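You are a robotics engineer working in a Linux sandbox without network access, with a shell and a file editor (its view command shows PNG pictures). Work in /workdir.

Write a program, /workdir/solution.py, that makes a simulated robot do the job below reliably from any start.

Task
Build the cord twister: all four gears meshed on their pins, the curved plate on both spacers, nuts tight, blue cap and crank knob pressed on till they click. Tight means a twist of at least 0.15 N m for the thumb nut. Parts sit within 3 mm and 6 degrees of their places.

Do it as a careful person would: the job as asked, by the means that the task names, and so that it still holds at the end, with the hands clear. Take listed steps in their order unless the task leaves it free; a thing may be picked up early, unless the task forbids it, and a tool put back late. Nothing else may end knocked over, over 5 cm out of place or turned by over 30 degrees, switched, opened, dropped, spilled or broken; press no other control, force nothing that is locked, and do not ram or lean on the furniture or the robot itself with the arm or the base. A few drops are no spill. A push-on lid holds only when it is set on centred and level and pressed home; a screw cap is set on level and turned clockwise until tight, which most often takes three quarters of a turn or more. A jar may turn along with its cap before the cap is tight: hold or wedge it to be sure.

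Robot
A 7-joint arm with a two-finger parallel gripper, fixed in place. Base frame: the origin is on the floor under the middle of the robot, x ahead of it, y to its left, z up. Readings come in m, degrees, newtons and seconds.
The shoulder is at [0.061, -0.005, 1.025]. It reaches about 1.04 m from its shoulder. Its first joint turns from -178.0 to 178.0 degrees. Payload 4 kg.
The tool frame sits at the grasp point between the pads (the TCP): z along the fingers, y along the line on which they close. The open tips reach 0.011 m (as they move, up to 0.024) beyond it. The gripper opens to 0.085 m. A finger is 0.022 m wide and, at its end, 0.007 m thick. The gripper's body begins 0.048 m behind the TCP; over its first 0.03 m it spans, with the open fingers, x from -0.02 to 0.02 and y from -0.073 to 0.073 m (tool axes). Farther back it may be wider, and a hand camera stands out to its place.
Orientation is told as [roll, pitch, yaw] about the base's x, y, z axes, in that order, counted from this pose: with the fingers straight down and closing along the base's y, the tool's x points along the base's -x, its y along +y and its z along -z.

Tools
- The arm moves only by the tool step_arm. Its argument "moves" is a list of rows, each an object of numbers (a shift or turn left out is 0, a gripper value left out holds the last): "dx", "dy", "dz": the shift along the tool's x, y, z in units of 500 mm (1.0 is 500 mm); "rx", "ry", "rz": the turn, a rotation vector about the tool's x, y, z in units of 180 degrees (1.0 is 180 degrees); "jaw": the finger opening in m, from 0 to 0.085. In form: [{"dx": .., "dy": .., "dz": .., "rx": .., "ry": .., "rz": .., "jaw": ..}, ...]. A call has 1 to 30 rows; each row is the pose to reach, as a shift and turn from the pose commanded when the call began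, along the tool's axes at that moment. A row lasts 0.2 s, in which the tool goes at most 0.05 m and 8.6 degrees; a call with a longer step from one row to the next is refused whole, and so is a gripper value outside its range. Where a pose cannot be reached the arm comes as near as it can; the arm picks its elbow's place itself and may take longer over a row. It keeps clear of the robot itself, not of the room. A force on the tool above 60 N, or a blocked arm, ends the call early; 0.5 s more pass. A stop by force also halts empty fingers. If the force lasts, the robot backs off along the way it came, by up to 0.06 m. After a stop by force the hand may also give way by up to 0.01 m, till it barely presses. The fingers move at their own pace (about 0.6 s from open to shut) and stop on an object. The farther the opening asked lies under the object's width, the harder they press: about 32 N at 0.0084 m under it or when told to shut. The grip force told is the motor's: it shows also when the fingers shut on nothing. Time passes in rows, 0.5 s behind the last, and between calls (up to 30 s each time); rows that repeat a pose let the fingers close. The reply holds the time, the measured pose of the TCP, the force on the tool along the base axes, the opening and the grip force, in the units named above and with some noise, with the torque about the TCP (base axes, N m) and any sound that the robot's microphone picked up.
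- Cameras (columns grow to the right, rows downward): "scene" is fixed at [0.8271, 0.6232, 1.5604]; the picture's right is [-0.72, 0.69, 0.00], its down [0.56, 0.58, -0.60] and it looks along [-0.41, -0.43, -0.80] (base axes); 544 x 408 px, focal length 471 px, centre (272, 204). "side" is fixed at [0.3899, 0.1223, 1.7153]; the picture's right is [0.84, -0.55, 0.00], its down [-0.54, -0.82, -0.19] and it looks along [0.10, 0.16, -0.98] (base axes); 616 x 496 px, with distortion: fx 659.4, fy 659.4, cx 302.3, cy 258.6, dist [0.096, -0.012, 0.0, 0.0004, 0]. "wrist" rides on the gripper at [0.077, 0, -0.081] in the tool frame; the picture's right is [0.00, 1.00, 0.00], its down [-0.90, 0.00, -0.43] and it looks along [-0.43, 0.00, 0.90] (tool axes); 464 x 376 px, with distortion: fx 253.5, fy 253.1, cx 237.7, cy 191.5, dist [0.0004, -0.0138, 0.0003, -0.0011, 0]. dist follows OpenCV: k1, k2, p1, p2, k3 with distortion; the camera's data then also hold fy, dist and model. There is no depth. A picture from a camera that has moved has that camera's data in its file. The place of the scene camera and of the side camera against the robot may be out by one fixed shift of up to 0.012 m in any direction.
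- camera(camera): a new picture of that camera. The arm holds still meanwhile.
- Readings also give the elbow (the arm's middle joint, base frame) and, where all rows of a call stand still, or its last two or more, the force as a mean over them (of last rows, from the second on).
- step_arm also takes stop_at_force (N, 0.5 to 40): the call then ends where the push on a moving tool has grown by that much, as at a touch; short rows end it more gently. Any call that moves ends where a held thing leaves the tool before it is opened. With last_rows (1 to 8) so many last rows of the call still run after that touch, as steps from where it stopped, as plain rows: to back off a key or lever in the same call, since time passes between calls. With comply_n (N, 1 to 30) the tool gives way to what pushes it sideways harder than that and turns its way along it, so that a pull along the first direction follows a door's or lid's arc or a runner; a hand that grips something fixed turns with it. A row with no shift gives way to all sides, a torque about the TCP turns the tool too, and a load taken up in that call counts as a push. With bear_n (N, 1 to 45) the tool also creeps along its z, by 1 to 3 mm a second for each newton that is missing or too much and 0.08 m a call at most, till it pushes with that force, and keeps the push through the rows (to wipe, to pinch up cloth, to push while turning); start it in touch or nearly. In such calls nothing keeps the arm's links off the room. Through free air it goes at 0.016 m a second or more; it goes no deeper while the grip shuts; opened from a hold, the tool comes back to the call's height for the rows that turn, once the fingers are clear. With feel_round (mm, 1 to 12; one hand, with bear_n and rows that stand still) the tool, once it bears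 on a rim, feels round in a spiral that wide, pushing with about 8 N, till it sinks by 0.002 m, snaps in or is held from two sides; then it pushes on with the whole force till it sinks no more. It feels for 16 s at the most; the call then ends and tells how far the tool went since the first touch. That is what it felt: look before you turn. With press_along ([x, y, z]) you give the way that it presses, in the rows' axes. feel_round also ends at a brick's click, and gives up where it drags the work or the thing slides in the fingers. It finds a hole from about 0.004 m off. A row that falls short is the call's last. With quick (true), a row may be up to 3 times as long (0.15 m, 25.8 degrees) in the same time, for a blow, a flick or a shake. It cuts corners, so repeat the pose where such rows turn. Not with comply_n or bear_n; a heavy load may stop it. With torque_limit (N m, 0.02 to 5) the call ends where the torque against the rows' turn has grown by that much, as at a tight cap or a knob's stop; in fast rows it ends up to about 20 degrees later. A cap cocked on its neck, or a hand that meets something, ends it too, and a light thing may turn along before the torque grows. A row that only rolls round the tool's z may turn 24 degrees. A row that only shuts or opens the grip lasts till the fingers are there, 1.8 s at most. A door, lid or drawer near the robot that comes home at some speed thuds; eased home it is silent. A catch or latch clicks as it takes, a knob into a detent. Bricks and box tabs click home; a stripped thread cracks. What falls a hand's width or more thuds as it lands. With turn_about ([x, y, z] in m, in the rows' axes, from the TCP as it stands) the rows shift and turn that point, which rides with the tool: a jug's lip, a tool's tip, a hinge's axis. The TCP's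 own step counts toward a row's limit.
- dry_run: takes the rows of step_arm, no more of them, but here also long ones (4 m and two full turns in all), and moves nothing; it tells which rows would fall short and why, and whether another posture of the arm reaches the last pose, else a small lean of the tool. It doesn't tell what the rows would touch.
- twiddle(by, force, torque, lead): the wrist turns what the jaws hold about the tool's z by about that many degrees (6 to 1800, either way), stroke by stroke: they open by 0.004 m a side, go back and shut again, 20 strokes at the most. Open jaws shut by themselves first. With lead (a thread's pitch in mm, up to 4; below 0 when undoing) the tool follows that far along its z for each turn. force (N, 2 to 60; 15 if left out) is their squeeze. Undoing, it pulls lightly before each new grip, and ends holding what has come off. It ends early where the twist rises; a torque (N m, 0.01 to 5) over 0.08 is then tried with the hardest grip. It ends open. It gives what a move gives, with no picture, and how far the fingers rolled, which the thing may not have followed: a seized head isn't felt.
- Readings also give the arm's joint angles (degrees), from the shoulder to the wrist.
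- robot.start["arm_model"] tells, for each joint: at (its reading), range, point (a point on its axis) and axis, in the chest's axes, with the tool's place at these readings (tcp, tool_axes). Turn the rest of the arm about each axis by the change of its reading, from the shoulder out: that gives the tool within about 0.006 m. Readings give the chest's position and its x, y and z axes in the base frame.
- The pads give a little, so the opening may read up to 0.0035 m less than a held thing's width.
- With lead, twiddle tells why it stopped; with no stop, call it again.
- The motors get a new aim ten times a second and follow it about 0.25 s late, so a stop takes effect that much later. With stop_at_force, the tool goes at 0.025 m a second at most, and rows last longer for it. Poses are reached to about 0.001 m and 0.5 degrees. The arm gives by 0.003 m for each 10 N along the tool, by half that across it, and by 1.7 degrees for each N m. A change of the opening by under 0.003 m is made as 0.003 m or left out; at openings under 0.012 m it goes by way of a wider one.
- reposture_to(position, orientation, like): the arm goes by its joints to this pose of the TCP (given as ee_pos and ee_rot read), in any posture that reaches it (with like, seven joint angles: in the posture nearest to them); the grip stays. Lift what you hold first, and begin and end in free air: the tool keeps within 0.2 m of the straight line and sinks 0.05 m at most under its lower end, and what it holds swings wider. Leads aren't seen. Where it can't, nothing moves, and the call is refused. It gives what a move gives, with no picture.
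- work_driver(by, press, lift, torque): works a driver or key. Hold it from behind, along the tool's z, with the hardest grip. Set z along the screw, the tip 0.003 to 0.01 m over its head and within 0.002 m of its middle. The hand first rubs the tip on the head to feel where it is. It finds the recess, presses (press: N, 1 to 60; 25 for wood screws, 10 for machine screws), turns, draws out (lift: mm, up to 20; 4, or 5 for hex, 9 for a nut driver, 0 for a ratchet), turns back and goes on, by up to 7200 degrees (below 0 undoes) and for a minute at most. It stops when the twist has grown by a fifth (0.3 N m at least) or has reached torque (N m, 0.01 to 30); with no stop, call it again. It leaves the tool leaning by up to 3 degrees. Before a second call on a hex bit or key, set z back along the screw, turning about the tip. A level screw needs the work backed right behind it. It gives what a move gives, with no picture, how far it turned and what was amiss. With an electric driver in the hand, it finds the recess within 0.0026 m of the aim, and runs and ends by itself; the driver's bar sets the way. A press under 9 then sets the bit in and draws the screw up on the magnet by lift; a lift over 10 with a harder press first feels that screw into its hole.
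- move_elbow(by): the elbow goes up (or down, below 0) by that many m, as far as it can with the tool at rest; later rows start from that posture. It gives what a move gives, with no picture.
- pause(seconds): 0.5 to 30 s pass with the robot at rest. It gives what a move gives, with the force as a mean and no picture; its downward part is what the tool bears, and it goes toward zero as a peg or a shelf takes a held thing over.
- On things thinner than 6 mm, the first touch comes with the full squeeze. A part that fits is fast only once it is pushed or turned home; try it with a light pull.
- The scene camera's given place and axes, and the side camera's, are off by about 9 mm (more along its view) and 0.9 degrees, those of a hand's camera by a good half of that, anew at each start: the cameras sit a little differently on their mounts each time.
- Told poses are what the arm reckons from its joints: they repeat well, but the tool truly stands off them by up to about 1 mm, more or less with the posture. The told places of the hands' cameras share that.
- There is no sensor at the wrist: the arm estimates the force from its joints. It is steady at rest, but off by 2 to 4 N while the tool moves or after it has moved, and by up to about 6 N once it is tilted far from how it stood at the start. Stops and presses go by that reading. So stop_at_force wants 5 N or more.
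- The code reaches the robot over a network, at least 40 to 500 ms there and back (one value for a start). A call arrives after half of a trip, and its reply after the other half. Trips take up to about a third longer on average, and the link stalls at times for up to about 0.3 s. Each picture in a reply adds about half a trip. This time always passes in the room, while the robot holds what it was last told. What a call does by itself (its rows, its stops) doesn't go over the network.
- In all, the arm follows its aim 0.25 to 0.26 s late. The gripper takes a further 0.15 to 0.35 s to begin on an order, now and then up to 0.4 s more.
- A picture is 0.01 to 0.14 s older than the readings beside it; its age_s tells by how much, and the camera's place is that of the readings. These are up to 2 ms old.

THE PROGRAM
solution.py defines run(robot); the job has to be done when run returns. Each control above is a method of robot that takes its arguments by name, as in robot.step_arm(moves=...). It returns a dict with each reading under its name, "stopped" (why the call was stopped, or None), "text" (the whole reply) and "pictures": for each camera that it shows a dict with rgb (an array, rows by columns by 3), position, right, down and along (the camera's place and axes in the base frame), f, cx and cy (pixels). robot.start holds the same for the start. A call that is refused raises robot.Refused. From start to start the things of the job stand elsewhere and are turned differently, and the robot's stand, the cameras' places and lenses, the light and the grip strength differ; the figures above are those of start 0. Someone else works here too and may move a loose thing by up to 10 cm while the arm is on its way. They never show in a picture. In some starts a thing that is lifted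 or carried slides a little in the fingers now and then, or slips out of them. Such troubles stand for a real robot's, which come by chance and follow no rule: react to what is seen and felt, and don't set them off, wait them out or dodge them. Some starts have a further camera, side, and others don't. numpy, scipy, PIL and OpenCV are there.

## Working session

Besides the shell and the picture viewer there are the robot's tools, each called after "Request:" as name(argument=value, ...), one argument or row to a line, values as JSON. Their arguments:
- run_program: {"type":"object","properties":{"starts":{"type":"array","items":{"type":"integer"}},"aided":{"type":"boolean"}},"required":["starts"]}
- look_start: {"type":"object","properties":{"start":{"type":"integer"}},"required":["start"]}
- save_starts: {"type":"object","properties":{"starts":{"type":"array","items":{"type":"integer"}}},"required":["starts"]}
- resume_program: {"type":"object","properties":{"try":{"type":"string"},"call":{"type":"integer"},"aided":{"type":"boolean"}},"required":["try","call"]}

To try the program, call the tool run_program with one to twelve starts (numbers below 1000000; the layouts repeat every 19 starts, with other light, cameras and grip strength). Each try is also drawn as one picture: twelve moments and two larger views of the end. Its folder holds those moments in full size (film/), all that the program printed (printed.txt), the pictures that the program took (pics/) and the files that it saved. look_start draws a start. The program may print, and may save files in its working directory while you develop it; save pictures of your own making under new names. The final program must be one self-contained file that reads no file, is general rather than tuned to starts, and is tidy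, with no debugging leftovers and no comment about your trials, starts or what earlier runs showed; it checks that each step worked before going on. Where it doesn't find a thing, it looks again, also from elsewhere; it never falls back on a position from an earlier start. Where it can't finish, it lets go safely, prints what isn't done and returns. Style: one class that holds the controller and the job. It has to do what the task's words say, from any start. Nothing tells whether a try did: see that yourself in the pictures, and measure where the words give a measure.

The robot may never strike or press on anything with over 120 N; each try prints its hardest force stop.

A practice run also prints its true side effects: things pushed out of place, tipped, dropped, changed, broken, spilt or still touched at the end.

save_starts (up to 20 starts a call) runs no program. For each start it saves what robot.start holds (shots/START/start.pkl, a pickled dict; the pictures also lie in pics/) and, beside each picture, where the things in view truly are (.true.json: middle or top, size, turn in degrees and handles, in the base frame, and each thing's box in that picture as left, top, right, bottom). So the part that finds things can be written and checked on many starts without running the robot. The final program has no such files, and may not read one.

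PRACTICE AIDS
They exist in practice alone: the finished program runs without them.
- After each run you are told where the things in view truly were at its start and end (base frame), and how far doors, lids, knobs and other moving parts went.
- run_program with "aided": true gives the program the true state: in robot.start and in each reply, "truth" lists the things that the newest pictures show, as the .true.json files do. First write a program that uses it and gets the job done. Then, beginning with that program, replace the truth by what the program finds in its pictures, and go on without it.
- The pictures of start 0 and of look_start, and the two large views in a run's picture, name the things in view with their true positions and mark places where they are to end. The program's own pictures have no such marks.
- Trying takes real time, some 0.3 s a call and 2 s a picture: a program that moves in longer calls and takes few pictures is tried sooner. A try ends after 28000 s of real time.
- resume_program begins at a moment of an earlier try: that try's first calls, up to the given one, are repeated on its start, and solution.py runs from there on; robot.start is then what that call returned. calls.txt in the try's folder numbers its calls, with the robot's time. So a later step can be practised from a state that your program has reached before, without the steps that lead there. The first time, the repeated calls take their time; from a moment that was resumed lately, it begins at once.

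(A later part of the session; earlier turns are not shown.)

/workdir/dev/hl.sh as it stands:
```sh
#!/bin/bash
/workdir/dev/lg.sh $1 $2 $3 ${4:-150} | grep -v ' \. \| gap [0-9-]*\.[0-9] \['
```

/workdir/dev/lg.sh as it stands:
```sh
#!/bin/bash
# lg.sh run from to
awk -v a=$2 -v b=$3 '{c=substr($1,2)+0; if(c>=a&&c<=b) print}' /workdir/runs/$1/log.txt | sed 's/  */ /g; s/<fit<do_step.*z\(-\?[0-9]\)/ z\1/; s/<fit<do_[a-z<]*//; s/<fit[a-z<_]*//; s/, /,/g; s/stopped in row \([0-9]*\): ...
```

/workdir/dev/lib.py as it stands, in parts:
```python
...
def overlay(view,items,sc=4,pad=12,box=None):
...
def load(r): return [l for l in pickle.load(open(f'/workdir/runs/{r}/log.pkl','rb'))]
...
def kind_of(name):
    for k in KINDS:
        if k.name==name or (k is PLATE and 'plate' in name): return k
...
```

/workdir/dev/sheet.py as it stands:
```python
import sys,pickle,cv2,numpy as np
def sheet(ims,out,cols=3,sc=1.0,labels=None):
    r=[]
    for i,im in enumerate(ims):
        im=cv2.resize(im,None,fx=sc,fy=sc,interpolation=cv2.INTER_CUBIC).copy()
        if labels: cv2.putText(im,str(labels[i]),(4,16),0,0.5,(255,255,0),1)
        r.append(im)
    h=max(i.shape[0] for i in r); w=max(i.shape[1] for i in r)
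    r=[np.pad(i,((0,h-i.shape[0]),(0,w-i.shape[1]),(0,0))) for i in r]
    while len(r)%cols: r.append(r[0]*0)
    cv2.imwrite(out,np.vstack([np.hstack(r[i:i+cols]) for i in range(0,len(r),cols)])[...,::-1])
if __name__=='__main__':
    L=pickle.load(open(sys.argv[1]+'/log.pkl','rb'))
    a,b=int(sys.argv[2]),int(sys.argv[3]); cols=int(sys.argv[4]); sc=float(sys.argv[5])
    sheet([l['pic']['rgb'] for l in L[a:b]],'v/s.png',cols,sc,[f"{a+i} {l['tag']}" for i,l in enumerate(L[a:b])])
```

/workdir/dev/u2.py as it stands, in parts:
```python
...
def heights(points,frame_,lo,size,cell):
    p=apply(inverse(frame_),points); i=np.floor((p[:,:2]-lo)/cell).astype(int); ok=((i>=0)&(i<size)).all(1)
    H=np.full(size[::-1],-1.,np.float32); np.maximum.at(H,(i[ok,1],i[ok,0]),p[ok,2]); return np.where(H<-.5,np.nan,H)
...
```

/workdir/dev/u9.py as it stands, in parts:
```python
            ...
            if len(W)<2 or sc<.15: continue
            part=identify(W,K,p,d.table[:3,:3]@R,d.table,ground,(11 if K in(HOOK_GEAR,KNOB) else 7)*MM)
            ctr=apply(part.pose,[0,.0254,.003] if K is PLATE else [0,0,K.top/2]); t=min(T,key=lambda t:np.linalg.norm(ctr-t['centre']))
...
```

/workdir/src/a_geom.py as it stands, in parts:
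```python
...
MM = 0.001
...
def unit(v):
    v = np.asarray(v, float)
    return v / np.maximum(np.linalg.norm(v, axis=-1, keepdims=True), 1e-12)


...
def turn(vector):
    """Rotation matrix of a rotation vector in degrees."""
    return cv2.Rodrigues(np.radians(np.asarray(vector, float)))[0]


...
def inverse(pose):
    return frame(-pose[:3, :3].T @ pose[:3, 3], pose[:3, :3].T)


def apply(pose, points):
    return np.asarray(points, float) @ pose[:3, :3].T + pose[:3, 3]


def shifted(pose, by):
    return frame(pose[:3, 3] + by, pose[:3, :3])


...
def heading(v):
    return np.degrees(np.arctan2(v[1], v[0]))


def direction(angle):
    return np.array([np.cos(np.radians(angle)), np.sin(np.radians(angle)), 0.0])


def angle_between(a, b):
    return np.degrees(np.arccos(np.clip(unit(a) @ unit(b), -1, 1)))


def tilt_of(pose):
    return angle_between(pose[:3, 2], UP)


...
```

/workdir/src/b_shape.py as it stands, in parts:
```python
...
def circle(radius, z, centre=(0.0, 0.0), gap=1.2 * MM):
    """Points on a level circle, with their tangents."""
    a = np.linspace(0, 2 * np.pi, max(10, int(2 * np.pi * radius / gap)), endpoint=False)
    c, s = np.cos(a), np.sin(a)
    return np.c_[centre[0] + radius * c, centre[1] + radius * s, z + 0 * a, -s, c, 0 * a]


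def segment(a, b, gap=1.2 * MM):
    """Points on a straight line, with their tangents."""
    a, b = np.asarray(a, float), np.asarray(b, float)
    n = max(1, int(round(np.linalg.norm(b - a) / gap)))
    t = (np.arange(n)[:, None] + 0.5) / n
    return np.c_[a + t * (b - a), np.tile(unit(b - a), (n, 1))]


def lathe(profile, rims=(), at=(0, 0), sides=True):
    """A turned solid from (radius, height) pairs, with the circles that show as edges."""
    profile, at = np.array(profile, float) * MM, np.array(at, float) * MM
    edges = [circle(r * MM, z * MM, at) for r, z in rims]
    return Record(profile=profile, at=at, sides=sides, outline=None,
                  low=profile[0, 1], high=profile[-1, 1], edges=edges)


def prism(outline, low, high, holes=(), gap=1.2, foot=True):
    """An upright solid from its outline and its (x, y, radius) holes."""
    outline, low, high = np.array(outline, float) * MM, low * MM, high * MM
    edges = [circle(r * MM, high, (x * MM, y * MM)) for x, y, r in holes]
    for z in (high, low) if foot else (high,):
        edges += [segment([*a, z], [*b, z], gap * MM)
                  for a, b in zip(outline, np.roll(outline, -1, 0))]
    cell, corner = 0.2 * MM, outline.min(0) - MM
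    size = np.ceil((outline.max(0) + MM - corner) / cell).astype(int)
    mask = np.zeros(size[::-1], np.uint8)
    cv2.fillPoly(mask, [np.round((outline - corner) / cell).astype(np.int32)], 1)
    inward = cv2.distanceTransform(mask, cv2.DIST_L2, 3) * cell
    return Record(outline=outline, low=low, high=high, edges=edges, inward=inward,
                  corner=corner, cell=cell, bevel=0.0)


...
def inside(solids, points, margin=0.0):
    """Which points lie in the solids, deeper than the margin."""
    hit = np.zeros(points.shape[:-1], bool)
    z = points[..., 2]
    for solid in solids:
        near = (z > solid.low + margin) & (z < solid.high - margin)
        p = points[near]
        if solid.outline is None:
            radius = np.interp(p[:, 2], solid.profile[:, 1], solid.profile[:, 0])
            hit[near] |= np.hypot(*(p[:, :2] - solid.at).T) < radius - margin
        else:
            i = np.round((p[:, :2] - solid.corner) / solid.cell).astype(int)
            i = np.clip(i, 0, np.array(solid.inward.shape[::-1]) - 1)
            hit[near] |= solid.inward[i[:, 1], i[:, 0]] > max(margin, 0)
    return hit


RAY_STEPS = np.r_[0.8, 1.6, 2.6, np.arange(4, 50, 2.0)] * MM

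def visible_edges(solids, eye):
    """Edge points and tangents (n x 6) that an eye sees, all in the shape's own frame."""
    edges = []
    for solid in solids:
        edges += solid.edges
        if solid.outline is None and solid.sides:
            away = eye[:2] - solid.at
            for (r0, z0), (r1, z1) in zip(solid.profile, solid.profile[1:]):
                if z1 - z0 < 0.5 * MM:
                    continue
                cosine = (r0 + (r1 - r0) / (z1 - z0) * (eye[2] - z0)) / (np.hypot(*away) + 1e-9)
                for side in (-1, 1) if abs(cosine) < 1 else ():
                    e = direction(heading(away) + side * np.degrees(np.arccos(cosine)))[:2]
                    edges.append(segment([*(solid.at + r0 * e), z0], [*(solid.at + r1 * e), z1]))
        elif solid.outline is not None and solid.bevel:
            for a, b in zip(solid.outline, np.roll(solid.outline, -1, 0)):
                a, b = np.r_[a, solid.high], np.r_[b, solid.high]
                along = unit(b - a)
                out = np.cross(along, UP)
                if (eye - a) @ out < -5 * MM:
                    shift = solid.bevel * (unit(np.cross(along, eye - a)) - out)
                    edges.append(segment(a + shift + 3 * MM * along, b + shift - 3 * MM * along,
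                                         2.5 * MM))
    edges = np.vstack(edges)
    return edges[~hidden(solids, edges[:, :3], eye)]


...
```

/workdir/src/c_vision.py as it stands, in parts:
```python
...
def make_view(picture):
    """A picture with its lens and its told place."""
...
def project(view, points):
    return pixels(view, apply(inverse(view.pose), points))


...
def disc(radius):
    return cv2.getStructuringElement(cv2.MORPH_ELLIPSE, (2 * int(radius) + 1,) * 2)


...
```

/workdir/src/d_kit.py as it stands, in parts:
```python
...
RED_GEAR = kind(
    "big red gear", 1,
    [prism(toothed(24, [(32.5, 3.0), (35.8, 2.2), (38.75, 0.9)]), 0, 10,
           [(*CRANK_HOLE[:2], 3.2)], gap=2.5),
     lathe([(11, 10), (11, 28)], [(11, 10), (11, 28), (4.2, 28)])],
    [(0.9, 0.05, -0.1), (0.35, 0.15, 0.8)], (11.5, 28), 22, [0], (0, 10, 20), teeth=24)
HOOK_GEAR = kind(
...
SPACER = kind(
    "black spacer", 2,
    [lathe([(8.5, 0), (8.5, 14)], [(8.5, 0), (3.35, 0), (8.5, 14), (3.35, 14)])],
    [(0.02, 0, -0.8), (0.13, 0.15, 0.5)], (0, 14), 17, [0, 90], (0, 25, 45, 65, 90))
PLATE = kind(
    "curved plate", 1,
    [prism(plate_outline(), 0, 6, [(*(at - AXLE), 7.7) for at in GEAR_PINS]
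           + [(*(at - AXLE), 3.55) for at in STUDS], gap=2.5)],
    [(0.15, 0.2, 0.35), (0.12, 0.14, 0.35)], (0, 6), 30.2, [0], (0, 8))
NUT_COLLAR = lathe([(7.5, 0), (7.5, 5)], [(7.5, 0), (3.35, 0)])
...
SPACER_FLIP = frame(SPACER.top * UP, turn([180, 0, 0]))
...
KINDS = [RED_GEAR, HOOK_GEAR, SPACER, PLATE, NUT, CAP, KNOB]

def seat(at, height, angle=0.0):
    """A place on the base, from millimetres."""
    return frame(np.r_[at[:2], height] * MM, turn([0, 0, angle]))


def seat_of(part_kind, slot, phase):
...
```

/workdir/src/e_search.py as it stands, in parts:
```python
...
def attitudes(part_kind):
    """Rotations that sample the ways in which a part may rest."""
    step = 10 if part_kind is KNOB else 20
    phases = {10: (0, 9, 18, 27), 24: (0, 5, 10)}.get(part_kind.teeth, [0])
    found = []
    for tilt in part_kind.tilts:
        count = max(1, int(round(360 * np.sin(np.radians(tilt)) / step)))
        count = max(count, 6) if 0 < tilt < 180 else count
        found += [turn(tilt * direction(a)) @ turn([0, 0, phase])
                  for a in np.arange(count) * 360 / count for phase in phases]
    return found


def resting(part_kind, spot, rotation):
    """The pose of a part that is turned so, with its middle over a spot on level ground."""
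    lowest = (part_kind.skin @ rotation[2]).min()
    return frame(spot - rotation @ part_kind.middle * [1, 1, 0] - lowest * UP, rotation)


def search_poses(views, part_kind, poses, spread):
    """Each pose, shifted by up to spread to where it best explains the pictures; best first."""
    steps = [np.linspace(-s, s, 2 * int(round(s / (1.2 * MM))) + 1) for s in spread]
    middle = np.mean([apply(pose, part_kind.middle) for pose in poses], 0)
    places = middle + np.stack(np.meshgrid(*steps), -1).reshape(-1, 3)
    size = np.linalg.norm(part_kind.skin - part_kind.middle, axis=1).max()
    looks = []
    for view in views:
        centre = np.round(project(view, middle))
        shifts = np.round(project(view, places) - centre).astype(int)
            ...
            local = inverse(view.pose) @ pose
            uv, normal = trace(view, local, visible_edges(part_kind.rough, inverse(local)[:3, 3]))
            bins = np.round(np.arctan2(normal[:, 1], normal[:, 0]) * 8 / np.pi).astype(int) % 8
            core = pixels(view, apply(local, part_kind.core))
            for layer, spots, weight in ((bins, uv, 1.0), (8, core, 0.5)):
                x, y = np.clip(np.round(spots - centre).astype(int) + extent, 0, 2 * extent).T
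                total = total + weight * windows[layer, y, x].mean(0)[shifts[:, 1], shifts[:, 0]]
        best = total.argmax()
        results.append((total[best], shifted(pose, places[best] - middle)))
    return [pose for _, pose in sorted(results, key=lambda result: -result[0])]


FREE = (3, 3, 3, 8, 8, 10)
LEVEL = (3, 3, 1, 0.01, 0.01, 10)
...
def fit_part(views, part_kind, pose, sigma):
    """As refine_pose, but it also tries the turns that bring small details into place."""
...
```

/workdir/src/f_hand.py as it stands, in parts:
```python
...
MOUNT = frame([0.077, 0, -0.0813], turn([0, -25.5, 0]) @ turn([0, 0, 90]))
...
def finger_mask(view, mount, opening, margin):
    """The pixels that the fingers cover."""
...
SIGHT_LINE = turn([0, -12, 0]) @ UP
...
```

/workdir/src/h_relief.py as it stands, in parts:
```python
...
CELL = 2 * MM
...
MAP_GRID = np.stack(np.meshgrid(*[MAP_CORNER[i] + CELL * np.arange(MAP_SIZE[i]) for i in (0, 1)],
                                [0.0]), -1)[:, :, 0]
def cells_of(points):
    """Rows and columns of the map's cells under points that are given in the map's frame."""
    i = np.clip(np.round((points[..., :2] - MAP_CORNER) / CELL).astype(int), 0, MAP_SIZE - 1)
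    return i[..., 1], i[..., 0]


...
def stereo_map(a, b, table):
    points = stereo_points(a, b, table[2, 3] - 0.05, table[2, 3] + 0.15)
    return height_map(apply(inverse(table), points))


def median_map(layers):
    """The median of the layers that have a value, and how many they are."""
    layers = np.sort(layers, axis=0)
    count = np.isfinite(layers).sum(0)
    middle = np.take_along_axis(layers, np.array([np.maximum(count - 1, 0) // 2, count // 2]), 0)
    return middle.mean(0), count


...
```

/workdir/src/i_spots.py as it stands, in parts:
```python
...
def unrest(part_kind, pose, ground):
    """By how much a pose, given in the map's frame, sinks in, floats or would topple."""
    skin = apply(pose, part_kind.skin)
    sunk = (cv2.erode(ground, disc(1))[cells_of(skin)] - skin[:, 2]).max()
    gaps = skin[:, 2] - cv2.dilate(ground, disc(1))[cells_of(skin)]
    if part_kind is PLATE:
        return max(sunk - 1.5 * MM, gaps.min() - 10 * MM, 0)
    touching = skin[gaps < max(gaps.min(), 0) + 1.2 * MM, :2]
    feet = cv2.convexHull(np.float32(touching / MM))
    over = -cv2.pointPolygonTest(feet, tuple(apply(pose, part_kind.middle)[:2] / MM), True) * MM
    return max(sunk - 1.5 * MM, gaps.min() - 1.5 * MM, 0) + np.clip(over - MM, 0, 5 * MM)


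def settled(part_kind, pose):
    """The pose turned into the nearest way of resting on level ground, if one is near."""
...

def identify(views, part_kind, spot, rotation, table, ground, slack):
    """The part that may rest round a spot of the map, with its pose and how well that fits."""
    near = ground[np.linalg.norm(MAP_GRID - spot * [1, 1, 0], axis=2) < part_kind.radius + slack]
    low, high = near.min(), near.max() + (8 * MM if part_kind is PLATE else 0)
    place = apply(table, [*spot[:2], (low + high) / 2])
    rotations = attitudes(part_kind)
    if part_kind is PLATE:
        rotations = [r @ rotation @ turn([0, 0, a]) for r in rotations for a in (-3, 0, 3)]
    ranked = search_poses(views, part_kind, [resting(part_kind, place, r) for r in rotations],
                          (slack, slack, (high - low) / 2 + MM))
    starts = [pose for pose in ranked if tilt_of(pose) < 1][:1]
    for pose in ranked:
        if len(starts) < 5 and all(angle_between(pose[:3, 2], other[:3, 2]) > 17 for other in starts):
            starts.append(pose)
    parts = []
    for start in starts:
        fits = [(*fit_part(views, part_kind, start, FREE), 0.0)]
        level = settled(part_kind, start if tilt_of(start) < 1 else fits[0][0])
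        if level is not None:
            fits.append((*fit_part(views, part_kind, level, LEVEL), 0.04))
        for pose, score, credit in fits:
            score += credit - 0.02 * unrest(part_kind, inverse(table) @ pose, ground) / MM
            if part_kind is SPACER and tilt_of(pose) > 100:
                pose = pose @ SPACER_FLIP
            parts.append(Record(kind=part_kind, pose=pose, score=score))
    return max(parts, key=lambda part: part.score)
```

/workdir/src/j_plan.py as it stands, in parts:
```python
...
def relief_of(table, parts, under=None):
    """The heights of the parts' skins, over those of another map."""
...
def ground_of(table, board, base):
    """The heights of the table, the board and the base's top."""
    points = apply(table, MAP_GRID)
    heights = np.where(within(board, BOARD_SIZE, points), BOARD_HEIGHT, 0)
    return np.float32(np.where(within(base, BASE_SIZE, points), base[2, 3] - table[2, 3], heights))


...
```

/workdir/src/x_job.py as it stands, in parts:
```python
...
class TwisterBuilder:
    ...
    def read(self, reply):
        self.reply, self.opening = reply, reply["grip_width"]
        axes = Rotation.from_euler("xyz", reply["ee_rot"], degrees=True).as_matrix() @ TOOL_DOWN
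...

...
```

```bash
cd /workdir; export OMP_NUM_THREADS=1; cat >> dev/lib.py <<'E'
KN={k.name:k for k in KINDS}
def views_of(run):
    L=load(run); V=[]
    for l in L:
        v=make_view(l['pic']); v.hand=l['hand']; m=l['mount'] if l['mount'] is not MOUNT and not np.allclose(l['mount'],MOUNT) else L[-1]['mount']; v.pose=v.hand@m; v.white=L[-1]['white'] if l['step']=='survey' else l['white']; v.opening=l['w']; v.l=l
        v.cover=np.float32(np.where(finger_mask(v,m,v.opening,2),0,9)); V.append(v)
    return V
def state_of(run,k):
    st=pickle.load(open(f'/workdir/runs/{run}/state_{k}.pkl','rb'))
    for key in('loose','fitted'): st[key]=[Record(**{**p,'kind':KN[p['kind']]}) for p in st[key]]
    return Record(**st)
def crop(v,point,r=45,sc=4,items=()):
    c=project(v,np.array(point)); box=np.round([c[0]-r,c[1]-r,c[0]+r,c[1]+r]).astype(int); box[:2]=np.maximum(box[:2],0)
    if items: return overlay(v,[(S,inverse(v.pose)@P) for S,P in items],sc=sc,box=box)
    return cv2.resize(v.rgb[box[1]:box[3],box[0]:box[2]].clip(0,255).astype(np.uint8),None,fx=sc,fy=sc,interpolation=cv2.INTER_CUBIC)
E
cat > dev/pv.py <<'E'
exec(open('/workdir/dev/lib.py').read())
# pv.py run scale idx... ('o' suffix: overlay found, 'c' crop about found)
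V=views_of(sys.argv[1]); sc=float(sys.argv[2]); ims=[]
for a in sys.argv[3:]:
    i=int(a.rstrip('oc')); v=V[i]; f=next((w.l['found'] for w in V[i:i+3] if 'found' in w.l),None)
    K=KN[f[0]] if f else None; it=[(K.solids,f[1])] if 'o' in a else ()
    if 'c' in a: r=int(max(K.radius,K.top/2)*1.5*250/np.linalg.norm(f[1][:3,3]-v.pose[:3,3]))+15; ims.append(crop(v,apply(f[1],K.middle),r,160*sc/r,it))
    elif it: ims.append(overlay(v,[(S,inverse(v.pose)@P) for S,P in it],sc=sc,box=(0,0,464,376)))
    else: ims.append(cv2.resize(v.rgb.astype(np.uint8),None,fx=sc,fy=sc))
sheet(ims,'/workdir/v/a.png',min(len(ims),int(1400//max(i.shape[1] for i in ims))),1.,sys.argv[3:])
E
python3 dev/pv.py 011_start1 1 103 104o 105 164 165o 220
```

```text
(no output)
```

View /workdir/v/a.png

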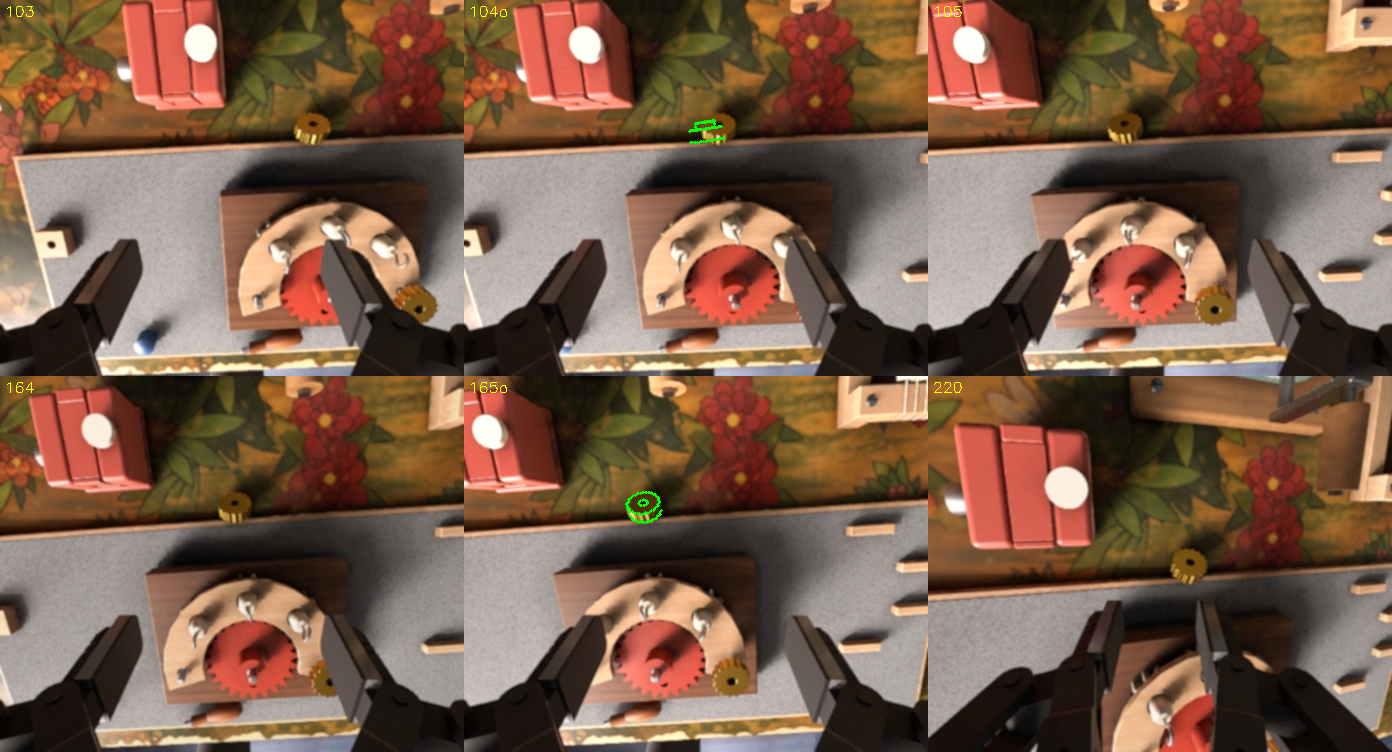

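```bash
cd /workdir; export OMP_NUM_THREADS=1; dev/hl.sh 011_start5 39 67 | grep -v REFIT | cut -c1-130;  dev/hl.sh 011_start5 153 160 | grep -v REFIT | cut -c1-130; dev/hl.sh 011_start5 369 700 | grep -v 'REFIT\|HOLD\|STEP' | cut -c1-120; dev/lg.sh 011_start5 591 604 | sed 's/ q \[[^]]*\]//' | cut -c1-120
```

```text
c44 t66 LOCATE p20 big red gear 0.67 merit 1.17 err [0. 0.3 0.4] tilt 0/0 yaw -0.2
c44 t66 PLAN 0.66 10/20 > 9/29 gap 11.00 seat
c51 t77 PICK p22 0.76 moved [-0.3 0.6 0.1] err [-0.3 0.9 0.5] tilt 0/0 yaw -0.2 w 20.5
c55 t81 HOLD p23 0.33 slid 0.29 [-0.4 0.1 -0.2] [-0.6 1. -0.2] err [0.1 0.9 0.6] tilt 2/1 yaw -5.2
c67 t94 SEEN p26 big red gear 0.39 [ 0.1 -0.2 1.2] err [-0.3 0.5 1.4] tilt 0/0 yaw -5.5
c67 t94 #### RECOVER 1
c153 t194 SEEN p55 white hook gear 0.80 [-0.1 -0.4 0.7] err [0.5 0.5 0.3] tilt 0/0 yaw 0.3
c153 t194 ==== STEP white hook gear 1 real 294
c160 t200 LOCATE p57 white hook gear 0.10 merit 1.39 err [-54. 11.8 8. ] tilt 77/0 yaw -8.3
c160 t200 #### RECOVER 1
c376 t467 LOCATE p118 thumb nut 0.37 merit 1.03 err [ 1.2 -4. -4.8] tilt 0/52
c376 t467 #### RECOVER 1
c404 t488 STOCK cap:49/80@169,497 knob:55/74@96,652 nut:51/53@416,258 knob:40/35@329,429 knob:36/35@223,557 nut:28/43@21
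c411 t501 LOCATE p134 thumb nut 0.42 merit 1.06 err [ -4.8 -13.6 1.8] tilt 90/52
c411 t501 #### RECOVER 2
c439 t522 STOCK cap:68/81@168,497 knob:71/74@96,651 nut:51/48@407,260 knob:41/40@323,433 nut:28/38@55,650 nut:25/40@339,
c446 t535 LOCATE p150 thumb nut 0.79 merit 0.99 err [ 0.2 -0.5 0.2] tilt 53/52
c446 t535 PLAN 3.36 14/-123 > 59/-98 gap 11.00 stage t0
c454 t550 PICK p152 0.70 moved [-0.2 0.5 -0. ] err [0.3 0.1 0.2] tilt 53/52 w 24.8
c470 t572 LOCATE p155 thumb nut 0.80 merit 2.00 err [ 0.4 0.6 -0.2] tilt 0/0
c470 t572 PLAN 0.89 0/-108 > 0/-108 gap 11.00 seat
c477 t584 PICK p157 0.71 moved [-0.5 0.4 -0. ] err [-0.2 1. -0.2] tilt 0/0 w 26.4
c495 t606 LOCATE p160 blue hub cap 0.86 merit 1.50 err [ 0.9 0.6 -0.5] tilt 90/90
c495 t606 PLAN 2.53 14/128 > 14/-60 gap 6.00 stage t90
c503 t619 PICK p162 0.91 moved [ 0.6 -0. 0. ] err [ 1.5 0.5 -0.5] tilt 90/90 w 18.9
c520 t643 LOCATE p165 blue hub cap 0.94 merit 2.00 err [0.3 0.4 0.2] tilt 90/90
c520 t643 PLAN 3.91 60/122 > -29/-78 gap 11.00 seat
c528 t654 PICK p167 0.89 moved [ 1.8 -0.7 -0. ] err [ 2.1 -0.3 0.2] tilt 90/90 w 18.3
c550 t681 SEEN p171 blue hub cap 0.68 [ 0.1 -0.3 0.2] err [0.1 0. 0.6] tilt 1/0
c556 t687 LOCATE p173 crank knob 0.72 merit 1.46 err [-0. 0. -0.9] tilt 97/97
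c556 t687 PLAN 2.13 -23/-90 > -29/56 gap 11.00 stage t90
c564 t701 PICK p175 0.70 moved [-0.9 -0.2 0.1] err [-0.9 0. -0.9] tilt 97/97 w 16.7
c579 t721 LOCATE p178 crank knob 0.64 merit 2.00 err [ 0.3 -0.3 0.6] tilt 90/90
c579 t721 PLAN 2.51 30/58 > -59/-138 gap 11.00 seat
c586 t733 PICK p180 0.76 moved [0.3 0.4 0. ] err [0.7 0.1 0.6] tilt 90/90 w 16.7
c610 t773 SEEN p184 crank knob 0.35 [-0.5 -0.7 2.4] err [0.3 0.6 2.6] tilt 1/0
c610 t773 #### RECOVER 1
c637 t794 STOCK knob:29/62@435,820 knob:40/36@322,439 knob:32/32@212,549
c643 t805 LOCATE p199 crank knob 0.63 merit 0.92 err [131.2 296.3 -52.6] tilt 90/0
c643 t805 PLAN 2.73 30/-29 > 30/-91 gap 11.00 stage t90
c650 t817 PICK p201 0.52 moved [-0.4 0.8 0. ] err [131. 296.8 -52.5] tilt 90/0 w 27.9
c650 t817 #### RECOVER 2
c678 t838 STOCK knob:40/41@257,499 knob:23/36@586,505 knob:25/32@353,745
c684 t849 LOCATE p216 crank knob 0.17 merit 0.82 err [-11.3 -15.5 -34. ] tilt 90/0
c691 t857 LOCATE p219 crank knob 0.35 merit 0.60 err [262.6 19.4 -52.3] tilt 90/0
c697 t864 LOCATE p222 crank knob 0.22 merit 0.59 err [ 32.2 205.7 -53. ] tilt 90/0
c697 t864 #### RECOVER 3
c591 t747 . start_on z69.5 F [1.9,1.1,4.9] w16.7 
c592 t748 . start_on z65.7 F [1.8,-0.3,9.6] w16.7 
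c592 t748 gap 7.8 [-0.1 -0.2]
c593 t752 . wiggle<start_on z63.9 F [1.8,2.4,4.2] w16.7 
c593 t752 gap 5.9 [-0.4 0. ]
c594 t753 . press z59.5 F [2.1,1.9,4.6] w16.7 
c595 t754 . press z59.0 F [1.8,1.4,5.9] w16.7 
c596 t755 . press z58.8 F [1.7,1.1,8.5] w16.7 
c597 t756 . press z58.6 F [1.5,0.6,10.3] w16.7 
c598 t758 . press z58.4 F [1.3,-0.4,13.6] w16.7 
c599 t759 . press z58.2 F [1.1,-0.7,15.3] w16.7 
c600 t760 . press z58.1 F [1.0,-0.8,16.8] w16.7 
c601 t761 . press z57.2 F [0.8,-1.5,19.2] w16.7 heard: snap
c602 t763 . set_jaw<release z57.9 F [2.2,2.5,4.6] w24.8 
c603 t764 . fit<do_step<do_step<build z79.9 F [2.5,2.6,3.9] w24.8 
c604 t765 . travel<close_views<seen_at z111.0 F [3.0,2.2,4.1] w24.8 
```

```bash
cd /workdir; export OMP_NUM_THREADS=1; python3 dev/pv.py 011_start5 1 183c 183oc 184oc 199 199oc 201o 23o
```

```text
(no output)
```

View /workdir/v/a.png

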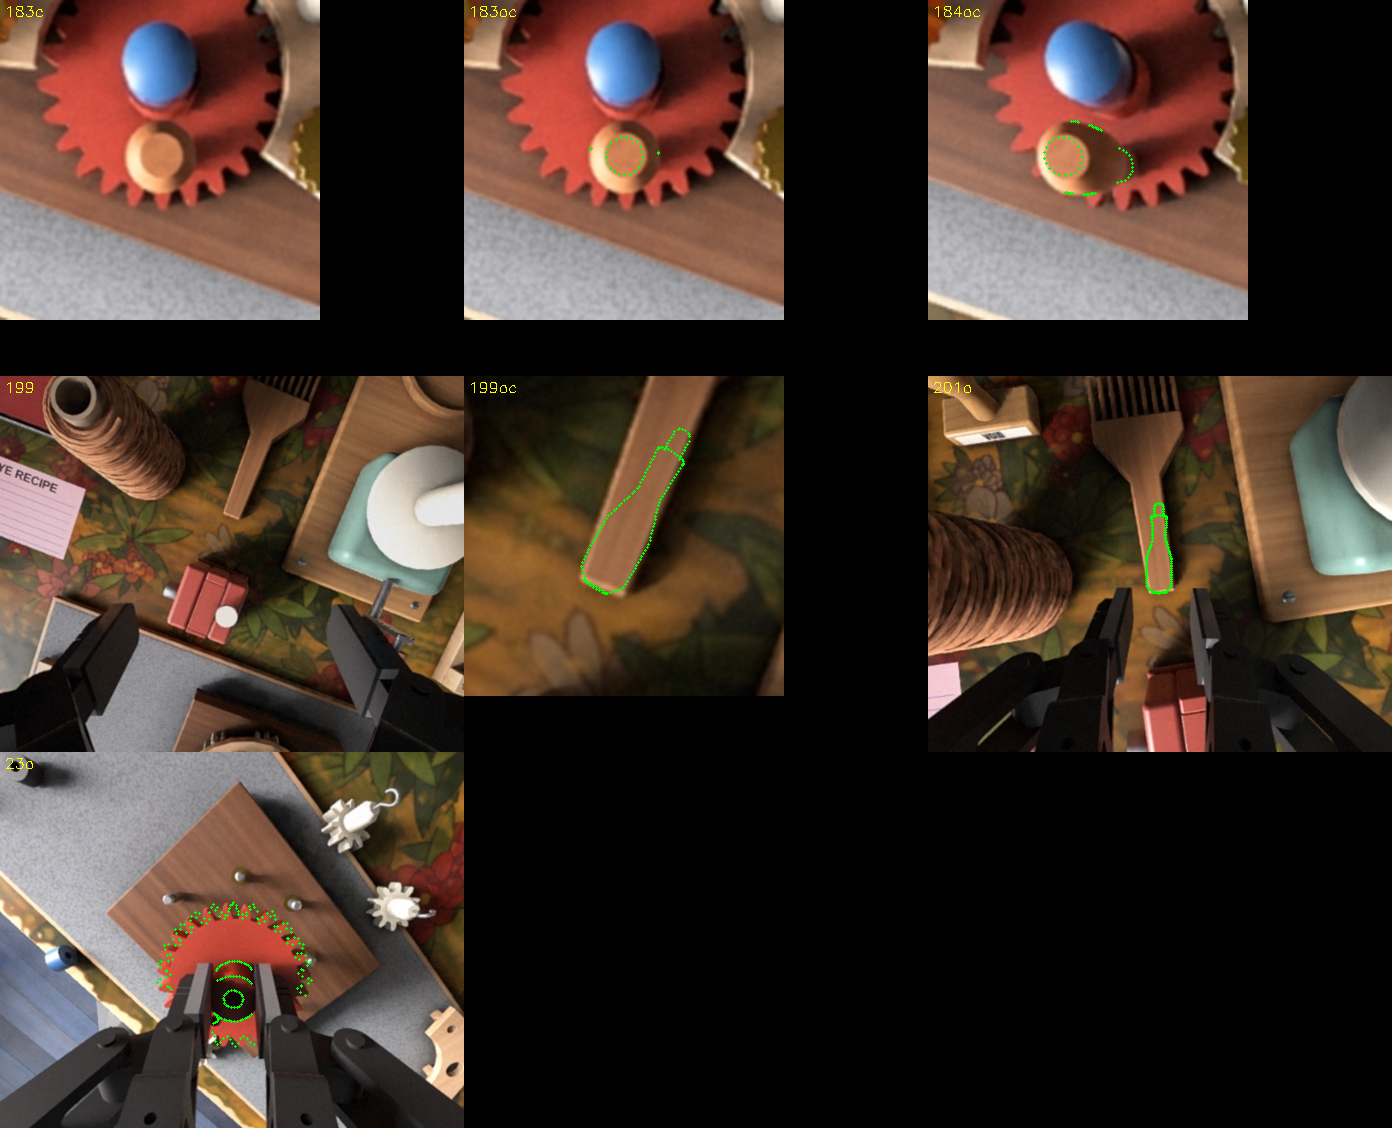

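```bash
cd /workdir; export OMP_NUM_THREADS=1; python3 - <<'E'
p='/workdir/src/b_shape.py'; s=open(p).read()
old=s[s.index("        if solid.outline is None and solid.sides:\n"):s.index("        elif solid.outline is not None and solid.bevel:")]
s=s.replace(old,"""        if solid.outline is None:
            edges += horizon(solid, eye)
""").replace("        elif solid.outline is not None and solid.bevel:","        elif solid.bevel:")
s=s.replace('''RAY_STEPS = ''','''def horizon(solid, eye):
    """The lines along which a turned solid's surface turns away from the eye."""
    away = eye[:2] - solid.at
    edges, limits = [], []
    for (r0, z0), (r1, z1) in zip(solid.profile, solid.profile[1:]):
        cosine = (r0 + (r1 - r0) / (z1 - z0) * (eye[2] - z0)) / (np.hypot(*away) + 1e-9)
        limits.append(cosine)
        for side in (-1, 1) if abs(cosine) < 1 and z1 - z0 > 0.5 * MM else ():
            e = direction(heading(away) + side * np.degrees(np.arccos(cosine)))[:2]
            edges.append(segment([*(solid.at + r0 * e), z0], [*(solid.at + r1 * e), z1]))
    for index, ring in solid.creases.items():
        cosines = unit(ring[:, :2] - solid.at) @ unit(away)
        edges.append(ring[(cosines > limits[index - 1]) != (cosines > limits[index])])
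    return edges


RAY_STEPS = ''')
old=s[s.index("def lathe("):s.index("def prism(")]
s=s.replace(old,'''def lathe(profile, rims=(), at=(0, 0)):
    """A turned solid from (radius, height) pairs, with the circles that show as edges."""
    at = np.array(at, float) * MM
    creases = {index: circle(r * MM, z * MM, at) for index, (r, z) in enumerate(profile[:-1])
               if index and (r, z) not in rims}
    profile = np.array(profile, float) * MM
    return Record(profile=profile, at=at, outline=None, low=profile[0, 1], high=profile[-1, 1],
                  edges=[circle(r * MM, z * MM, at) for r, z in rims], creases=creases)


''')
open(p,'w').write(s)
E
grep -n "sides" src/*.py | head; cat > dev/w1.py <<'E'
# builds a test set of LOCATE events
exec(open('/workdir/dev/lib.py').read())
import re
for run in sys.argv[1:]:
    V=views_of(run); st=state_of(run,0); out=[]
    for line in open(f'runs/{run}/log.txt'):
        m=re.search(r'LOCATE p(\d+)',line)
        if not m: continue
        i=int(m[1]); W=V[i-1:i+2]; K=KN[W[2].l['found'][0]]; f=W[2].l['found'][1]
        L=[stereo_map(a,b,st.table) for a,b in zip(W,W[1:])]; H=median_map(L)[0]
        T=[t for t in W[1].l['truth'] or [] if 'centre' in t and kind_of(t['name']) is K]
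        c=apply(f,K.middle); t=min(T,key=lambda t:np.linalg.norm(c-t['centre'])) if T else None
        # aim of the views: on the sight line of the middle view
        o,dv=W[1].pose[:3,3],W[1].hand[:3,:3]@SIGHT_LINE; aim=o+dv*(c[2]-o[2])/dv[2]
        for w in W: w.l=None; w.rgb=w.rgb.astype(np.uint8); w.cover=w.cover.astype(np.uint8)
        out.append(dict(run=run,i=i,W=W,K=K.name,found=f,H=H.astype(np.float16),t=t,aim=aim,table=st.table,board=st.board,base=V[i+3].l['base'] if i+3<len(V) and V[i+3].l else st.base))
    pickle.dump(out,open(f'dev/loc_{run}.pkl','wb')); print(run,len(out))
E
sed -i 's/for w in W: w.l=None; w.rgb=w.rgb.astype(np.uint8); w.cover=w.cover.astype(np.uint8)/base=W[1].l["base"]; W=[Record(**{**vars(w),"l":None,"rgb":w.rgb.astype(np.uint8),"cover":w.cover.astype(np.uint8)}) for w in W]/; s/base=V\[i+3\].*else st.base)/base=base)/' dev/w1.py
python3 dev/w1.py 011_start1 011_start3 & python3 dev/w1.py 011_start5 011_start12; wait
cat > dev/w2.py <<'E'
exec(open('/workdir/dev/lib.py').read())
def events(pat='*'):
    for f in sorted(glob.glob(f'/workdir/dev/loc_{pat}.pkl')):
        for e in pickle.load(open(f,'rb')):
            e=Record(**e); e.K=KN[e.K]; e.H=np.float32(e.H)
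            for w in e.W: w.rgb=np.float32(w.rgb); w.cover=np.float32(w.cover)
            yield e
def error(e,pose):
    if e.t is None: return 999,0
    K=e.K; c=apply(pose,[0,.0254,.003] if K is PLATE else [0,0,K.top/2]); dt=abs(tilt_of(pose)-e.t['tilt'])
    if K is SPACER: dt=min(dt,abs(180-tilt_of(pose)-e.t['tilt']))
    return np.linalg.norm(c-e.t['centre'])*1000,dt
if __name__=='__main__':
  S={}
  for e in events():
    ground=ground_of(e.table,e.board,e.base); top=relief_of(e.table,[Record(kind=e.K,pose=e.found)]); top=cv2.morphologyEx(top,cv2.MORPH_CLOSE,np.ones((2,2)))
    inner=cv2.erode(np.uint8(top>0),disc(1))>0; ring=(cv2.dilate(np.uint8(top>0),disc(5))>0)&~(cv2.dilate(np.uint8(top>0),disc(2))>0)
    d=(e.H-top)[inner]; ok=np.isfinite(d); er,dt=error(e,e.found); r=(e.H-ground)[ring]
    S.setdefault((e.K.name[-6:],er<3 and dt<8),[]).append('%.1f/%.1f/%02d'%(np.mean(np.minimum(np.abs(d[ok]),.008))*1000,np.median(d[ok])*1000,100*np.mean(r>.004)))
  for k in sorted(S): print(k,' '.join(S[k]))
E
python3 dev/w2.py
```

```text
src/j_plan.py:117:    """Ways to hold the knob by its two ends, even askew, where its sides can't be reached."""
011_start1 23
011_start3 14
011_start5 34
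011_start12 17
(' plate', np.True_) 0.5/-0.2/27 1.7/0.3/62 0.8/-0.7/29 0.6/-0.1/23 0.8/-0.5/18
('d gear', np.False_) 5.1/5.4/22 5.9/7.1/32
('d gear', np.True_) 0.9/-0.3/12 1.3/0.0/06 1.4/0.3/16 5.0/-4.6/15 1.2/0.4/43
('k gear', np.False_) 8.0/-35.2/01
('k gear', np.True_) 3.5/-1.7/15 3.1/-0.8/28 3.3/-1.5/18 3.3/-1.2/11 3.4/-0.9/40 3.3/-1.4/03 3.1/-0.7/09 2.9/-0.7/18 3.2/-1.0/15 3.0/-0.8/05 3.5/-0.3/24 3.8/-0.9/16 3.5/-1.7/15
('k knob', np.False_) 6.5/-7.5/50 4.1/-3.9/42 8.0/13.4/53 7.9/29.9/49 8.0/-14.6/49 7.4/-9.7/46 3.1/-3.2/21 8.0/66.8/92 7.3/87.9/56 4.0/-3.8/33 6.0/-7.7/43 7.9/34.7/55 6.7/-0.4/60 8.0/15.7/98 6.3/-7.0/40 6.9/-7.2/03
('k knob', np.True_) 2.2/-2.5/25 2.0/-1.4/29 2.1/-1.5/28 2.2/-1.9/25 2.7/-2.8/07 5.7/-8.5/02 1.9/-1.8/10
('mb nut', np.False_) 5.7/-6.6/43 4.9/-5.2/42 8.0/-21.7/03 8.0/-29.3/26 7.5/-13.3/36 8.0/-19.9/22 8.0/12.6/53 6.9/-12.4/31 4.6/-3.3/33 8.0/23.8/53 8.0/-12.0/47 8.0/-24.7/28 4.5/1.4/17 7.4/-18.3/43
('mb nut', np.True_) 2.4/-0.3/17 4.1/-0.6/05 2.7/-2.5/28 1.3/-1.2/34 1.1/-0.7/15 0.9/-0.2/10 1.7/0.2/22 1.1/0.4/16 3.1/-2.0/20 0.7/-0.5/06
('spacer', np.True_) 0.9/-0.4/12 1.0/-0.7/08 2.2/-1.1/05 2.3/-0.8/03 3.4/-1.8/05 1.2/-0.8/37 1.7/-1.5/09 1.7/-1.3/40 0.8/-0.8/00 0.9/-0.8/02
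('ub cap', np.True_) 3.2/-2.9/12 2.3/-2.2/16 2.1/-1.8/19 3.0/-3.0/16 3.5/-2.4/04
```

```bash
cd /workdir; export OMP_NUM_THREADS=1; python3 - <<'E'
p='/workdir/src/i_spots.py'; s=open(p).read()
old=s[s.index("def identify("):]
s=s.replace(old,'''def misfit(part_kind, pose, heights):
    """How ill a pose, given in the map's frame, agrees with the measured heights."""
    skin = apply(pose, part_kind.skin)
    rows, columns = cells_of(skin)
    measured = heights[rows.min():rows.max() + 1, columns.min():columns.max() + 1]
    top = np.zeros_like(measured)
    np.maximum.at(top, (rows - rows.min(), columns - columns.min()), np.float32(skin[:, 2]))
    inner = cv2.erode(np.uint8(top > 0), disc(1), borderValue=0) > 0
    errors = np.minimum(np.nan_to_num(np.abs(measured - top)[inner] / MM, nan=4), 8)
    return 0.04 * max(errors.mean() - 2.5, 0) if inner.any() else 0.0


def identify(views, part_kind, spot, rotation, site, slack):
    """The part that may rest round a spot of the map, with its pose and how well that fits.
    The site has the map's frame (table), its ground and its measured heights."""
    reach = np.linalg.norm(MAP_GRID - spot * [1, 1, 0], axis=2) < part_kind.radius + slack
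    low, high = site.ground[reach].min(), site.ground[reach].max()
    high += 8 * MM if part_kind is PLATE else 0
    place = apply(site.table, [*spot[:2], (low + high) / 2])
    rotations = attitudes(part_kind)
    if part_kind is PLATE:
        rotations = [r @ turn([0, 0, heading(rotation[:, 0]) + a])
                     for r in rotations for a in (-3, 0, 3)]
    to_map = inverse(site.table)

    def unlikelihood(pose):
        return (misfit(part_kind, to_map @ pose, site.heights)
                + 0.02 * unrest(part_kind, to_map @ pose, site.ground) / MM)

    found = search_poses(views, part_kind, [resting(part_kind, place, r) for r in rotations],
                         (slack, slack, (high - low) / 2 + MM))
    starts = [pose for _, pose in found if tilt_of(pose) < 1][:1]
    apart = min(17, np.degrees(4 * MM / part_kind.radius))
    for _, pose in sorted(found[:60], key=lambda f: 0.5 * unlikelihood(f[1]) - f[0]):
        if len(starts) < 6 and all(angle_between(pose[:3, 2], p[:3, 2]) > apart for p in starts):
            starts.append(pose)
    parts = []
    for start in starts:
        fits = [(*fit_part(views, part_kind, start, FREE), 0.0)]
        level = settled(part_kind, start if tilt_of(start) < 1 else fits[0][0])
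        if level is not None:
            fits.append((*fit_part(views, part_kind, level, LEVEL), 0.04))
        for pose, score, credit in fits:
            score += credit - unlikelihood(pose)
            if part_kind is SPACER and tilt_of(pose) > 100:
                pose = pose @ SPACER_FLIP
            parts.append(Record(kind=part_kind, pose=pose, score=score))
    return max(parts, key=lambda part: part.score)
''')
s=s.replace('''    sunk = (cv2.erode(ground, disc(1))[cells_of(skin)] - skin[:, 2]).max()
    gaps = skin[:, 2] - cv2.dilate(ground, disc(1))[cells_of(skin)]
''','''    under = np.array([ground[cells_of(skin + CELL * direction(a))] for a in range(0, 360, 90)])
    sunk, gaps = (under.min(0) - skin[:, 2]).max(), skin[:, 2] - under.max(0)
''')
open(p,'w').write(s)
p='/workdir/src/e_search.py'; s=open(p).read()
s=s.replace('''    """Each pose, shifted by up to spread to where it best explains the pictures; best first."""''','''    """Each pose, shifted by up to spread to where it best explains the pictures, after its
    score; the best come first."""''')
s=s.replace('''        results.append((total[best], shifted(pose, places[best] - middle)))
    return [pose for _, pose in sorted(results, key=lambda result: -result[0])]''','''        results.append((total[best] / len(views), shifted(pose, places[best] - middle)))
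    return sorted(results, key=lambda result: -result[0])''')
s=s.replace("count = max(count, 6) if 0 < tilt < 180 else count","count = max(count, 8) if 0 < tilt < 180 else count")
open(p,'w').write(s)
p='/workdir/src/d_kit.py'; s=open(p).read()
s=s.replace("22, [0], (0, 10, 20), teeth=24)","22, [0], (0, 8, 14, 22), teeth=24)").replace("30.2, [0], (0, 8))","30.2, [0], (0, 5, 11))").replace("\n\n\n\ndef seat(","\n\n\ndef seat(")
open(p,'w').write(s)
E
cat > dev/w3.py <<'E'
exec(open('/workdir/dev/w2.py').read().split("if __name__")[0])
S={}; t0=time.time(); n=0; slack=float(sys.argv[1])*MM
for pat in sys.argv[2:]:
  for e in events(pat):
    site=Record(table=e.table,ground=ground_of(e.table,e.board,e.base),heights=e.H); n+=1
    p=identify(e.W,e.K,apply(inverse(e.table),e.aim),e.found[:3,:3],site,slack); er,dt=error(e,p.pose); e0,d0=error(e,e.found)
    near=e.t is not None and np.linalg.norm((e.aim-e.t['centre'])[:2])<.03
    S.setdefault((e.K.name[-6:],'ok' if er<3 and dt<8 else 'MISSED' if near else 'false'),[]).append('%02d'%(p.score*100)+('' if er<3 and dt<8 or not near else '(%s p%d e%.0f t%.0f aim%.0f)'%(e.run[9:],e.i,er,dt,1000*np.linalg.norm((e.aim-e.t['centre'])[:2]))))
for k in sorted(S): print(k,' '.join(S[k]))
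print('%.1f s each'%((time.time()-t0)/n))
E
python3 dev/w3.py 12 '*start1*' > /tmp/o1 & python3 dev/w3.py 12 '*start[35]'; wait; cat /tmp/o1
```

```text
(' plate', 'ok') 78 81
('d gear', 'ok') 73 74 69 56 78
('k gear', 'false') -8
('k gear', 'ok') 75 76 73 78 82 74 62
('k knob', 'MISSED') 14(5 p216 e27 t90 aim26) 15(5 p266 e38 t90 aim28) 12(5 p282 e52 t90 aim25) 17(5 p307 e38 t90 aim24)
('k knob', 'false') 48 11 14 33 09 07 37 36 11 11 35 10
('k knob', 'ok') 86 58 64
('mb nut', 'MISSED') 51(5 p118 e1 t11 aim15) 40(5 p134 e4 t30 aim17)
('mb nut', 'ok') 82 82 72 78 80
('spacer', 'ok') 93 96 81 72
('ub cap', 'ok') 91 81 87
0.9 s each
(' plate', 'ok') 69 54 84
('d gear', 'ok') 70 79
('k gear', 'ok') 70 65 68 75 80 70
('k knob', 'ok') 73 77 76 77
('mb nut', 'MISSED') 34(1 p107 e4 t18 aim16) 40(1 p126 e8 t42 aim22) 42(1 p142 e4 t42 aim16) 40(1 p158 e4 t2 aim21) 21(1 p161 e21 t90 aim3) 19(1 p186 e18 t90 aim7)
('mb nut', 'false') 13
('mb nut', 'ok') 67 69 65 62 63 64 61 64 79 82
('spacer', 'ok') 82 81 94 94 94 92
('ub cap', 'ok') 93 96
0.7 s each
```

```bash
cd /workdir; export OMP_NUM_THREADS=1; sed -i 's/part=identify(W,K,p,d.table\[:3,:3\]@R,d.table,ground,(11 if K in(HOOK_GEAR,KNOB) else 7)\*MM)/part=identify(W,K,p,d.table[:3,:3]@R,Record(table=d.table,ground=ground,heights=d.H),12*MM)/' dev/u9.py; python3 dev/u9.py 0 1 2 3 4 5 6 7 8 9 >/dev/null & python3 dev/u9.py 10 11 12 13 14 15 16 17 18; wait; cat > dev/u10.py <<'E'
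exec(open('/workdir/dev/lib.py').read())
for K in KINDS:
    T=[];F=[];B=[]
    for n in range(19):
        k=0
        for nm,sc,ps,e,ti,tt,P,dy in pickle.load(open(f'dev/det_{n}.pkl','rb')):
            if nm!=K.name: continue
            e=np.linalg.norm(e)
            if K is SPACER: tt=min(tt,180-tt); ti=min(ti,180-ti)
            if e>20: F.append((sc+ps,'%d:%02d/%02d'%(n,sc*100,ps*100)))
            else:
                T.append((sc+ps,'%d:%02d/%02d'%(n,sc*100,ps*100))); k+=1
                if e>3 or abs(ti-tt)>8 or K in(RED_GEAR,PLATE) and abs(dy)>2: B.append('%d:e%d t%d:%d y%d'%(n,e,ti,tt,dy))
        if k!=K.count: B.append('%d:COUNT%d'%(n,k))
    print(K.name,'| true low',*[t[1] for t in sorted(T)[:5]],'| false high',*[t[1] for t in sorted(F)[::-1][:4]],'|',*B)
E
python3 dev/u10.py;  python3 dev/w3.py 22 '*start1' | grep nut
```

```text
10 16s 11 16s 12 17s 13 14s 14 17s 15 15s 16 14s 17 14s 18 14s big red gear | true low 0:33/71 13:42/67 5:34/77 18:42/71 3:46/70 | false high 12:31/17 15:16/28 2:18/26 12:25/16 |
white hook gear | true low 11:60/43 12:55/51 3:49/64 12:60/54 1:45/70 | false high 0:51/26 16:54/22 15:51/24 12:63/12 | 1:e3 t0:0 y35
black spacer | true low 8:31/35 14:34/40 13:46/61 15:46/66 13:43/81 | false high 0:41/50 2:40/46 6:34/50 3:34/50 | 8:e18 t65:0 y-169 8:COUNT3 12:e3 t0:0 y169 14:e10 t89:0 y-160 14:COUNT3
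curved plate | true low 3:31/81 5:36/79 18:45/75 12:57/67 2:39/85 | false high 1:19/34 11:26/26 9:15/30 12:20/25 | 1:e3 t0:0 y0
thumb nut | true low 1:43/45 18:25/70 5:46/55 15:46/76 18:58/68 | false high 3:32/41 9:39/34 2:20/51 4:23/48 | 3:e1 t8:0 y136 5:e1 t9:0 y135 18:e3 t2:0 y89 18:COUNT3
blue hub cap | true low 5:55/71 13:54/77 12:60/76 0:59/78 11:67/71 | false high 11:26/55 12:30/50 11:21/54 4:20/51 |
crank knob | true low 12:33/58 15:46/47 13:34/72 16:37/69 11:38/69 | false high 17:32/59 9:34/55 4:34/53 10:31/56 |
('mb nut', 'MISSED') 20(1 p161 e21 t90 aim3) 19(1 p186 e19 t90 aim7)
('mb nut', 'false') 13
('mb nut', 'ok') 67 69 65 64 65 60 63 62 62 64 61 64
```

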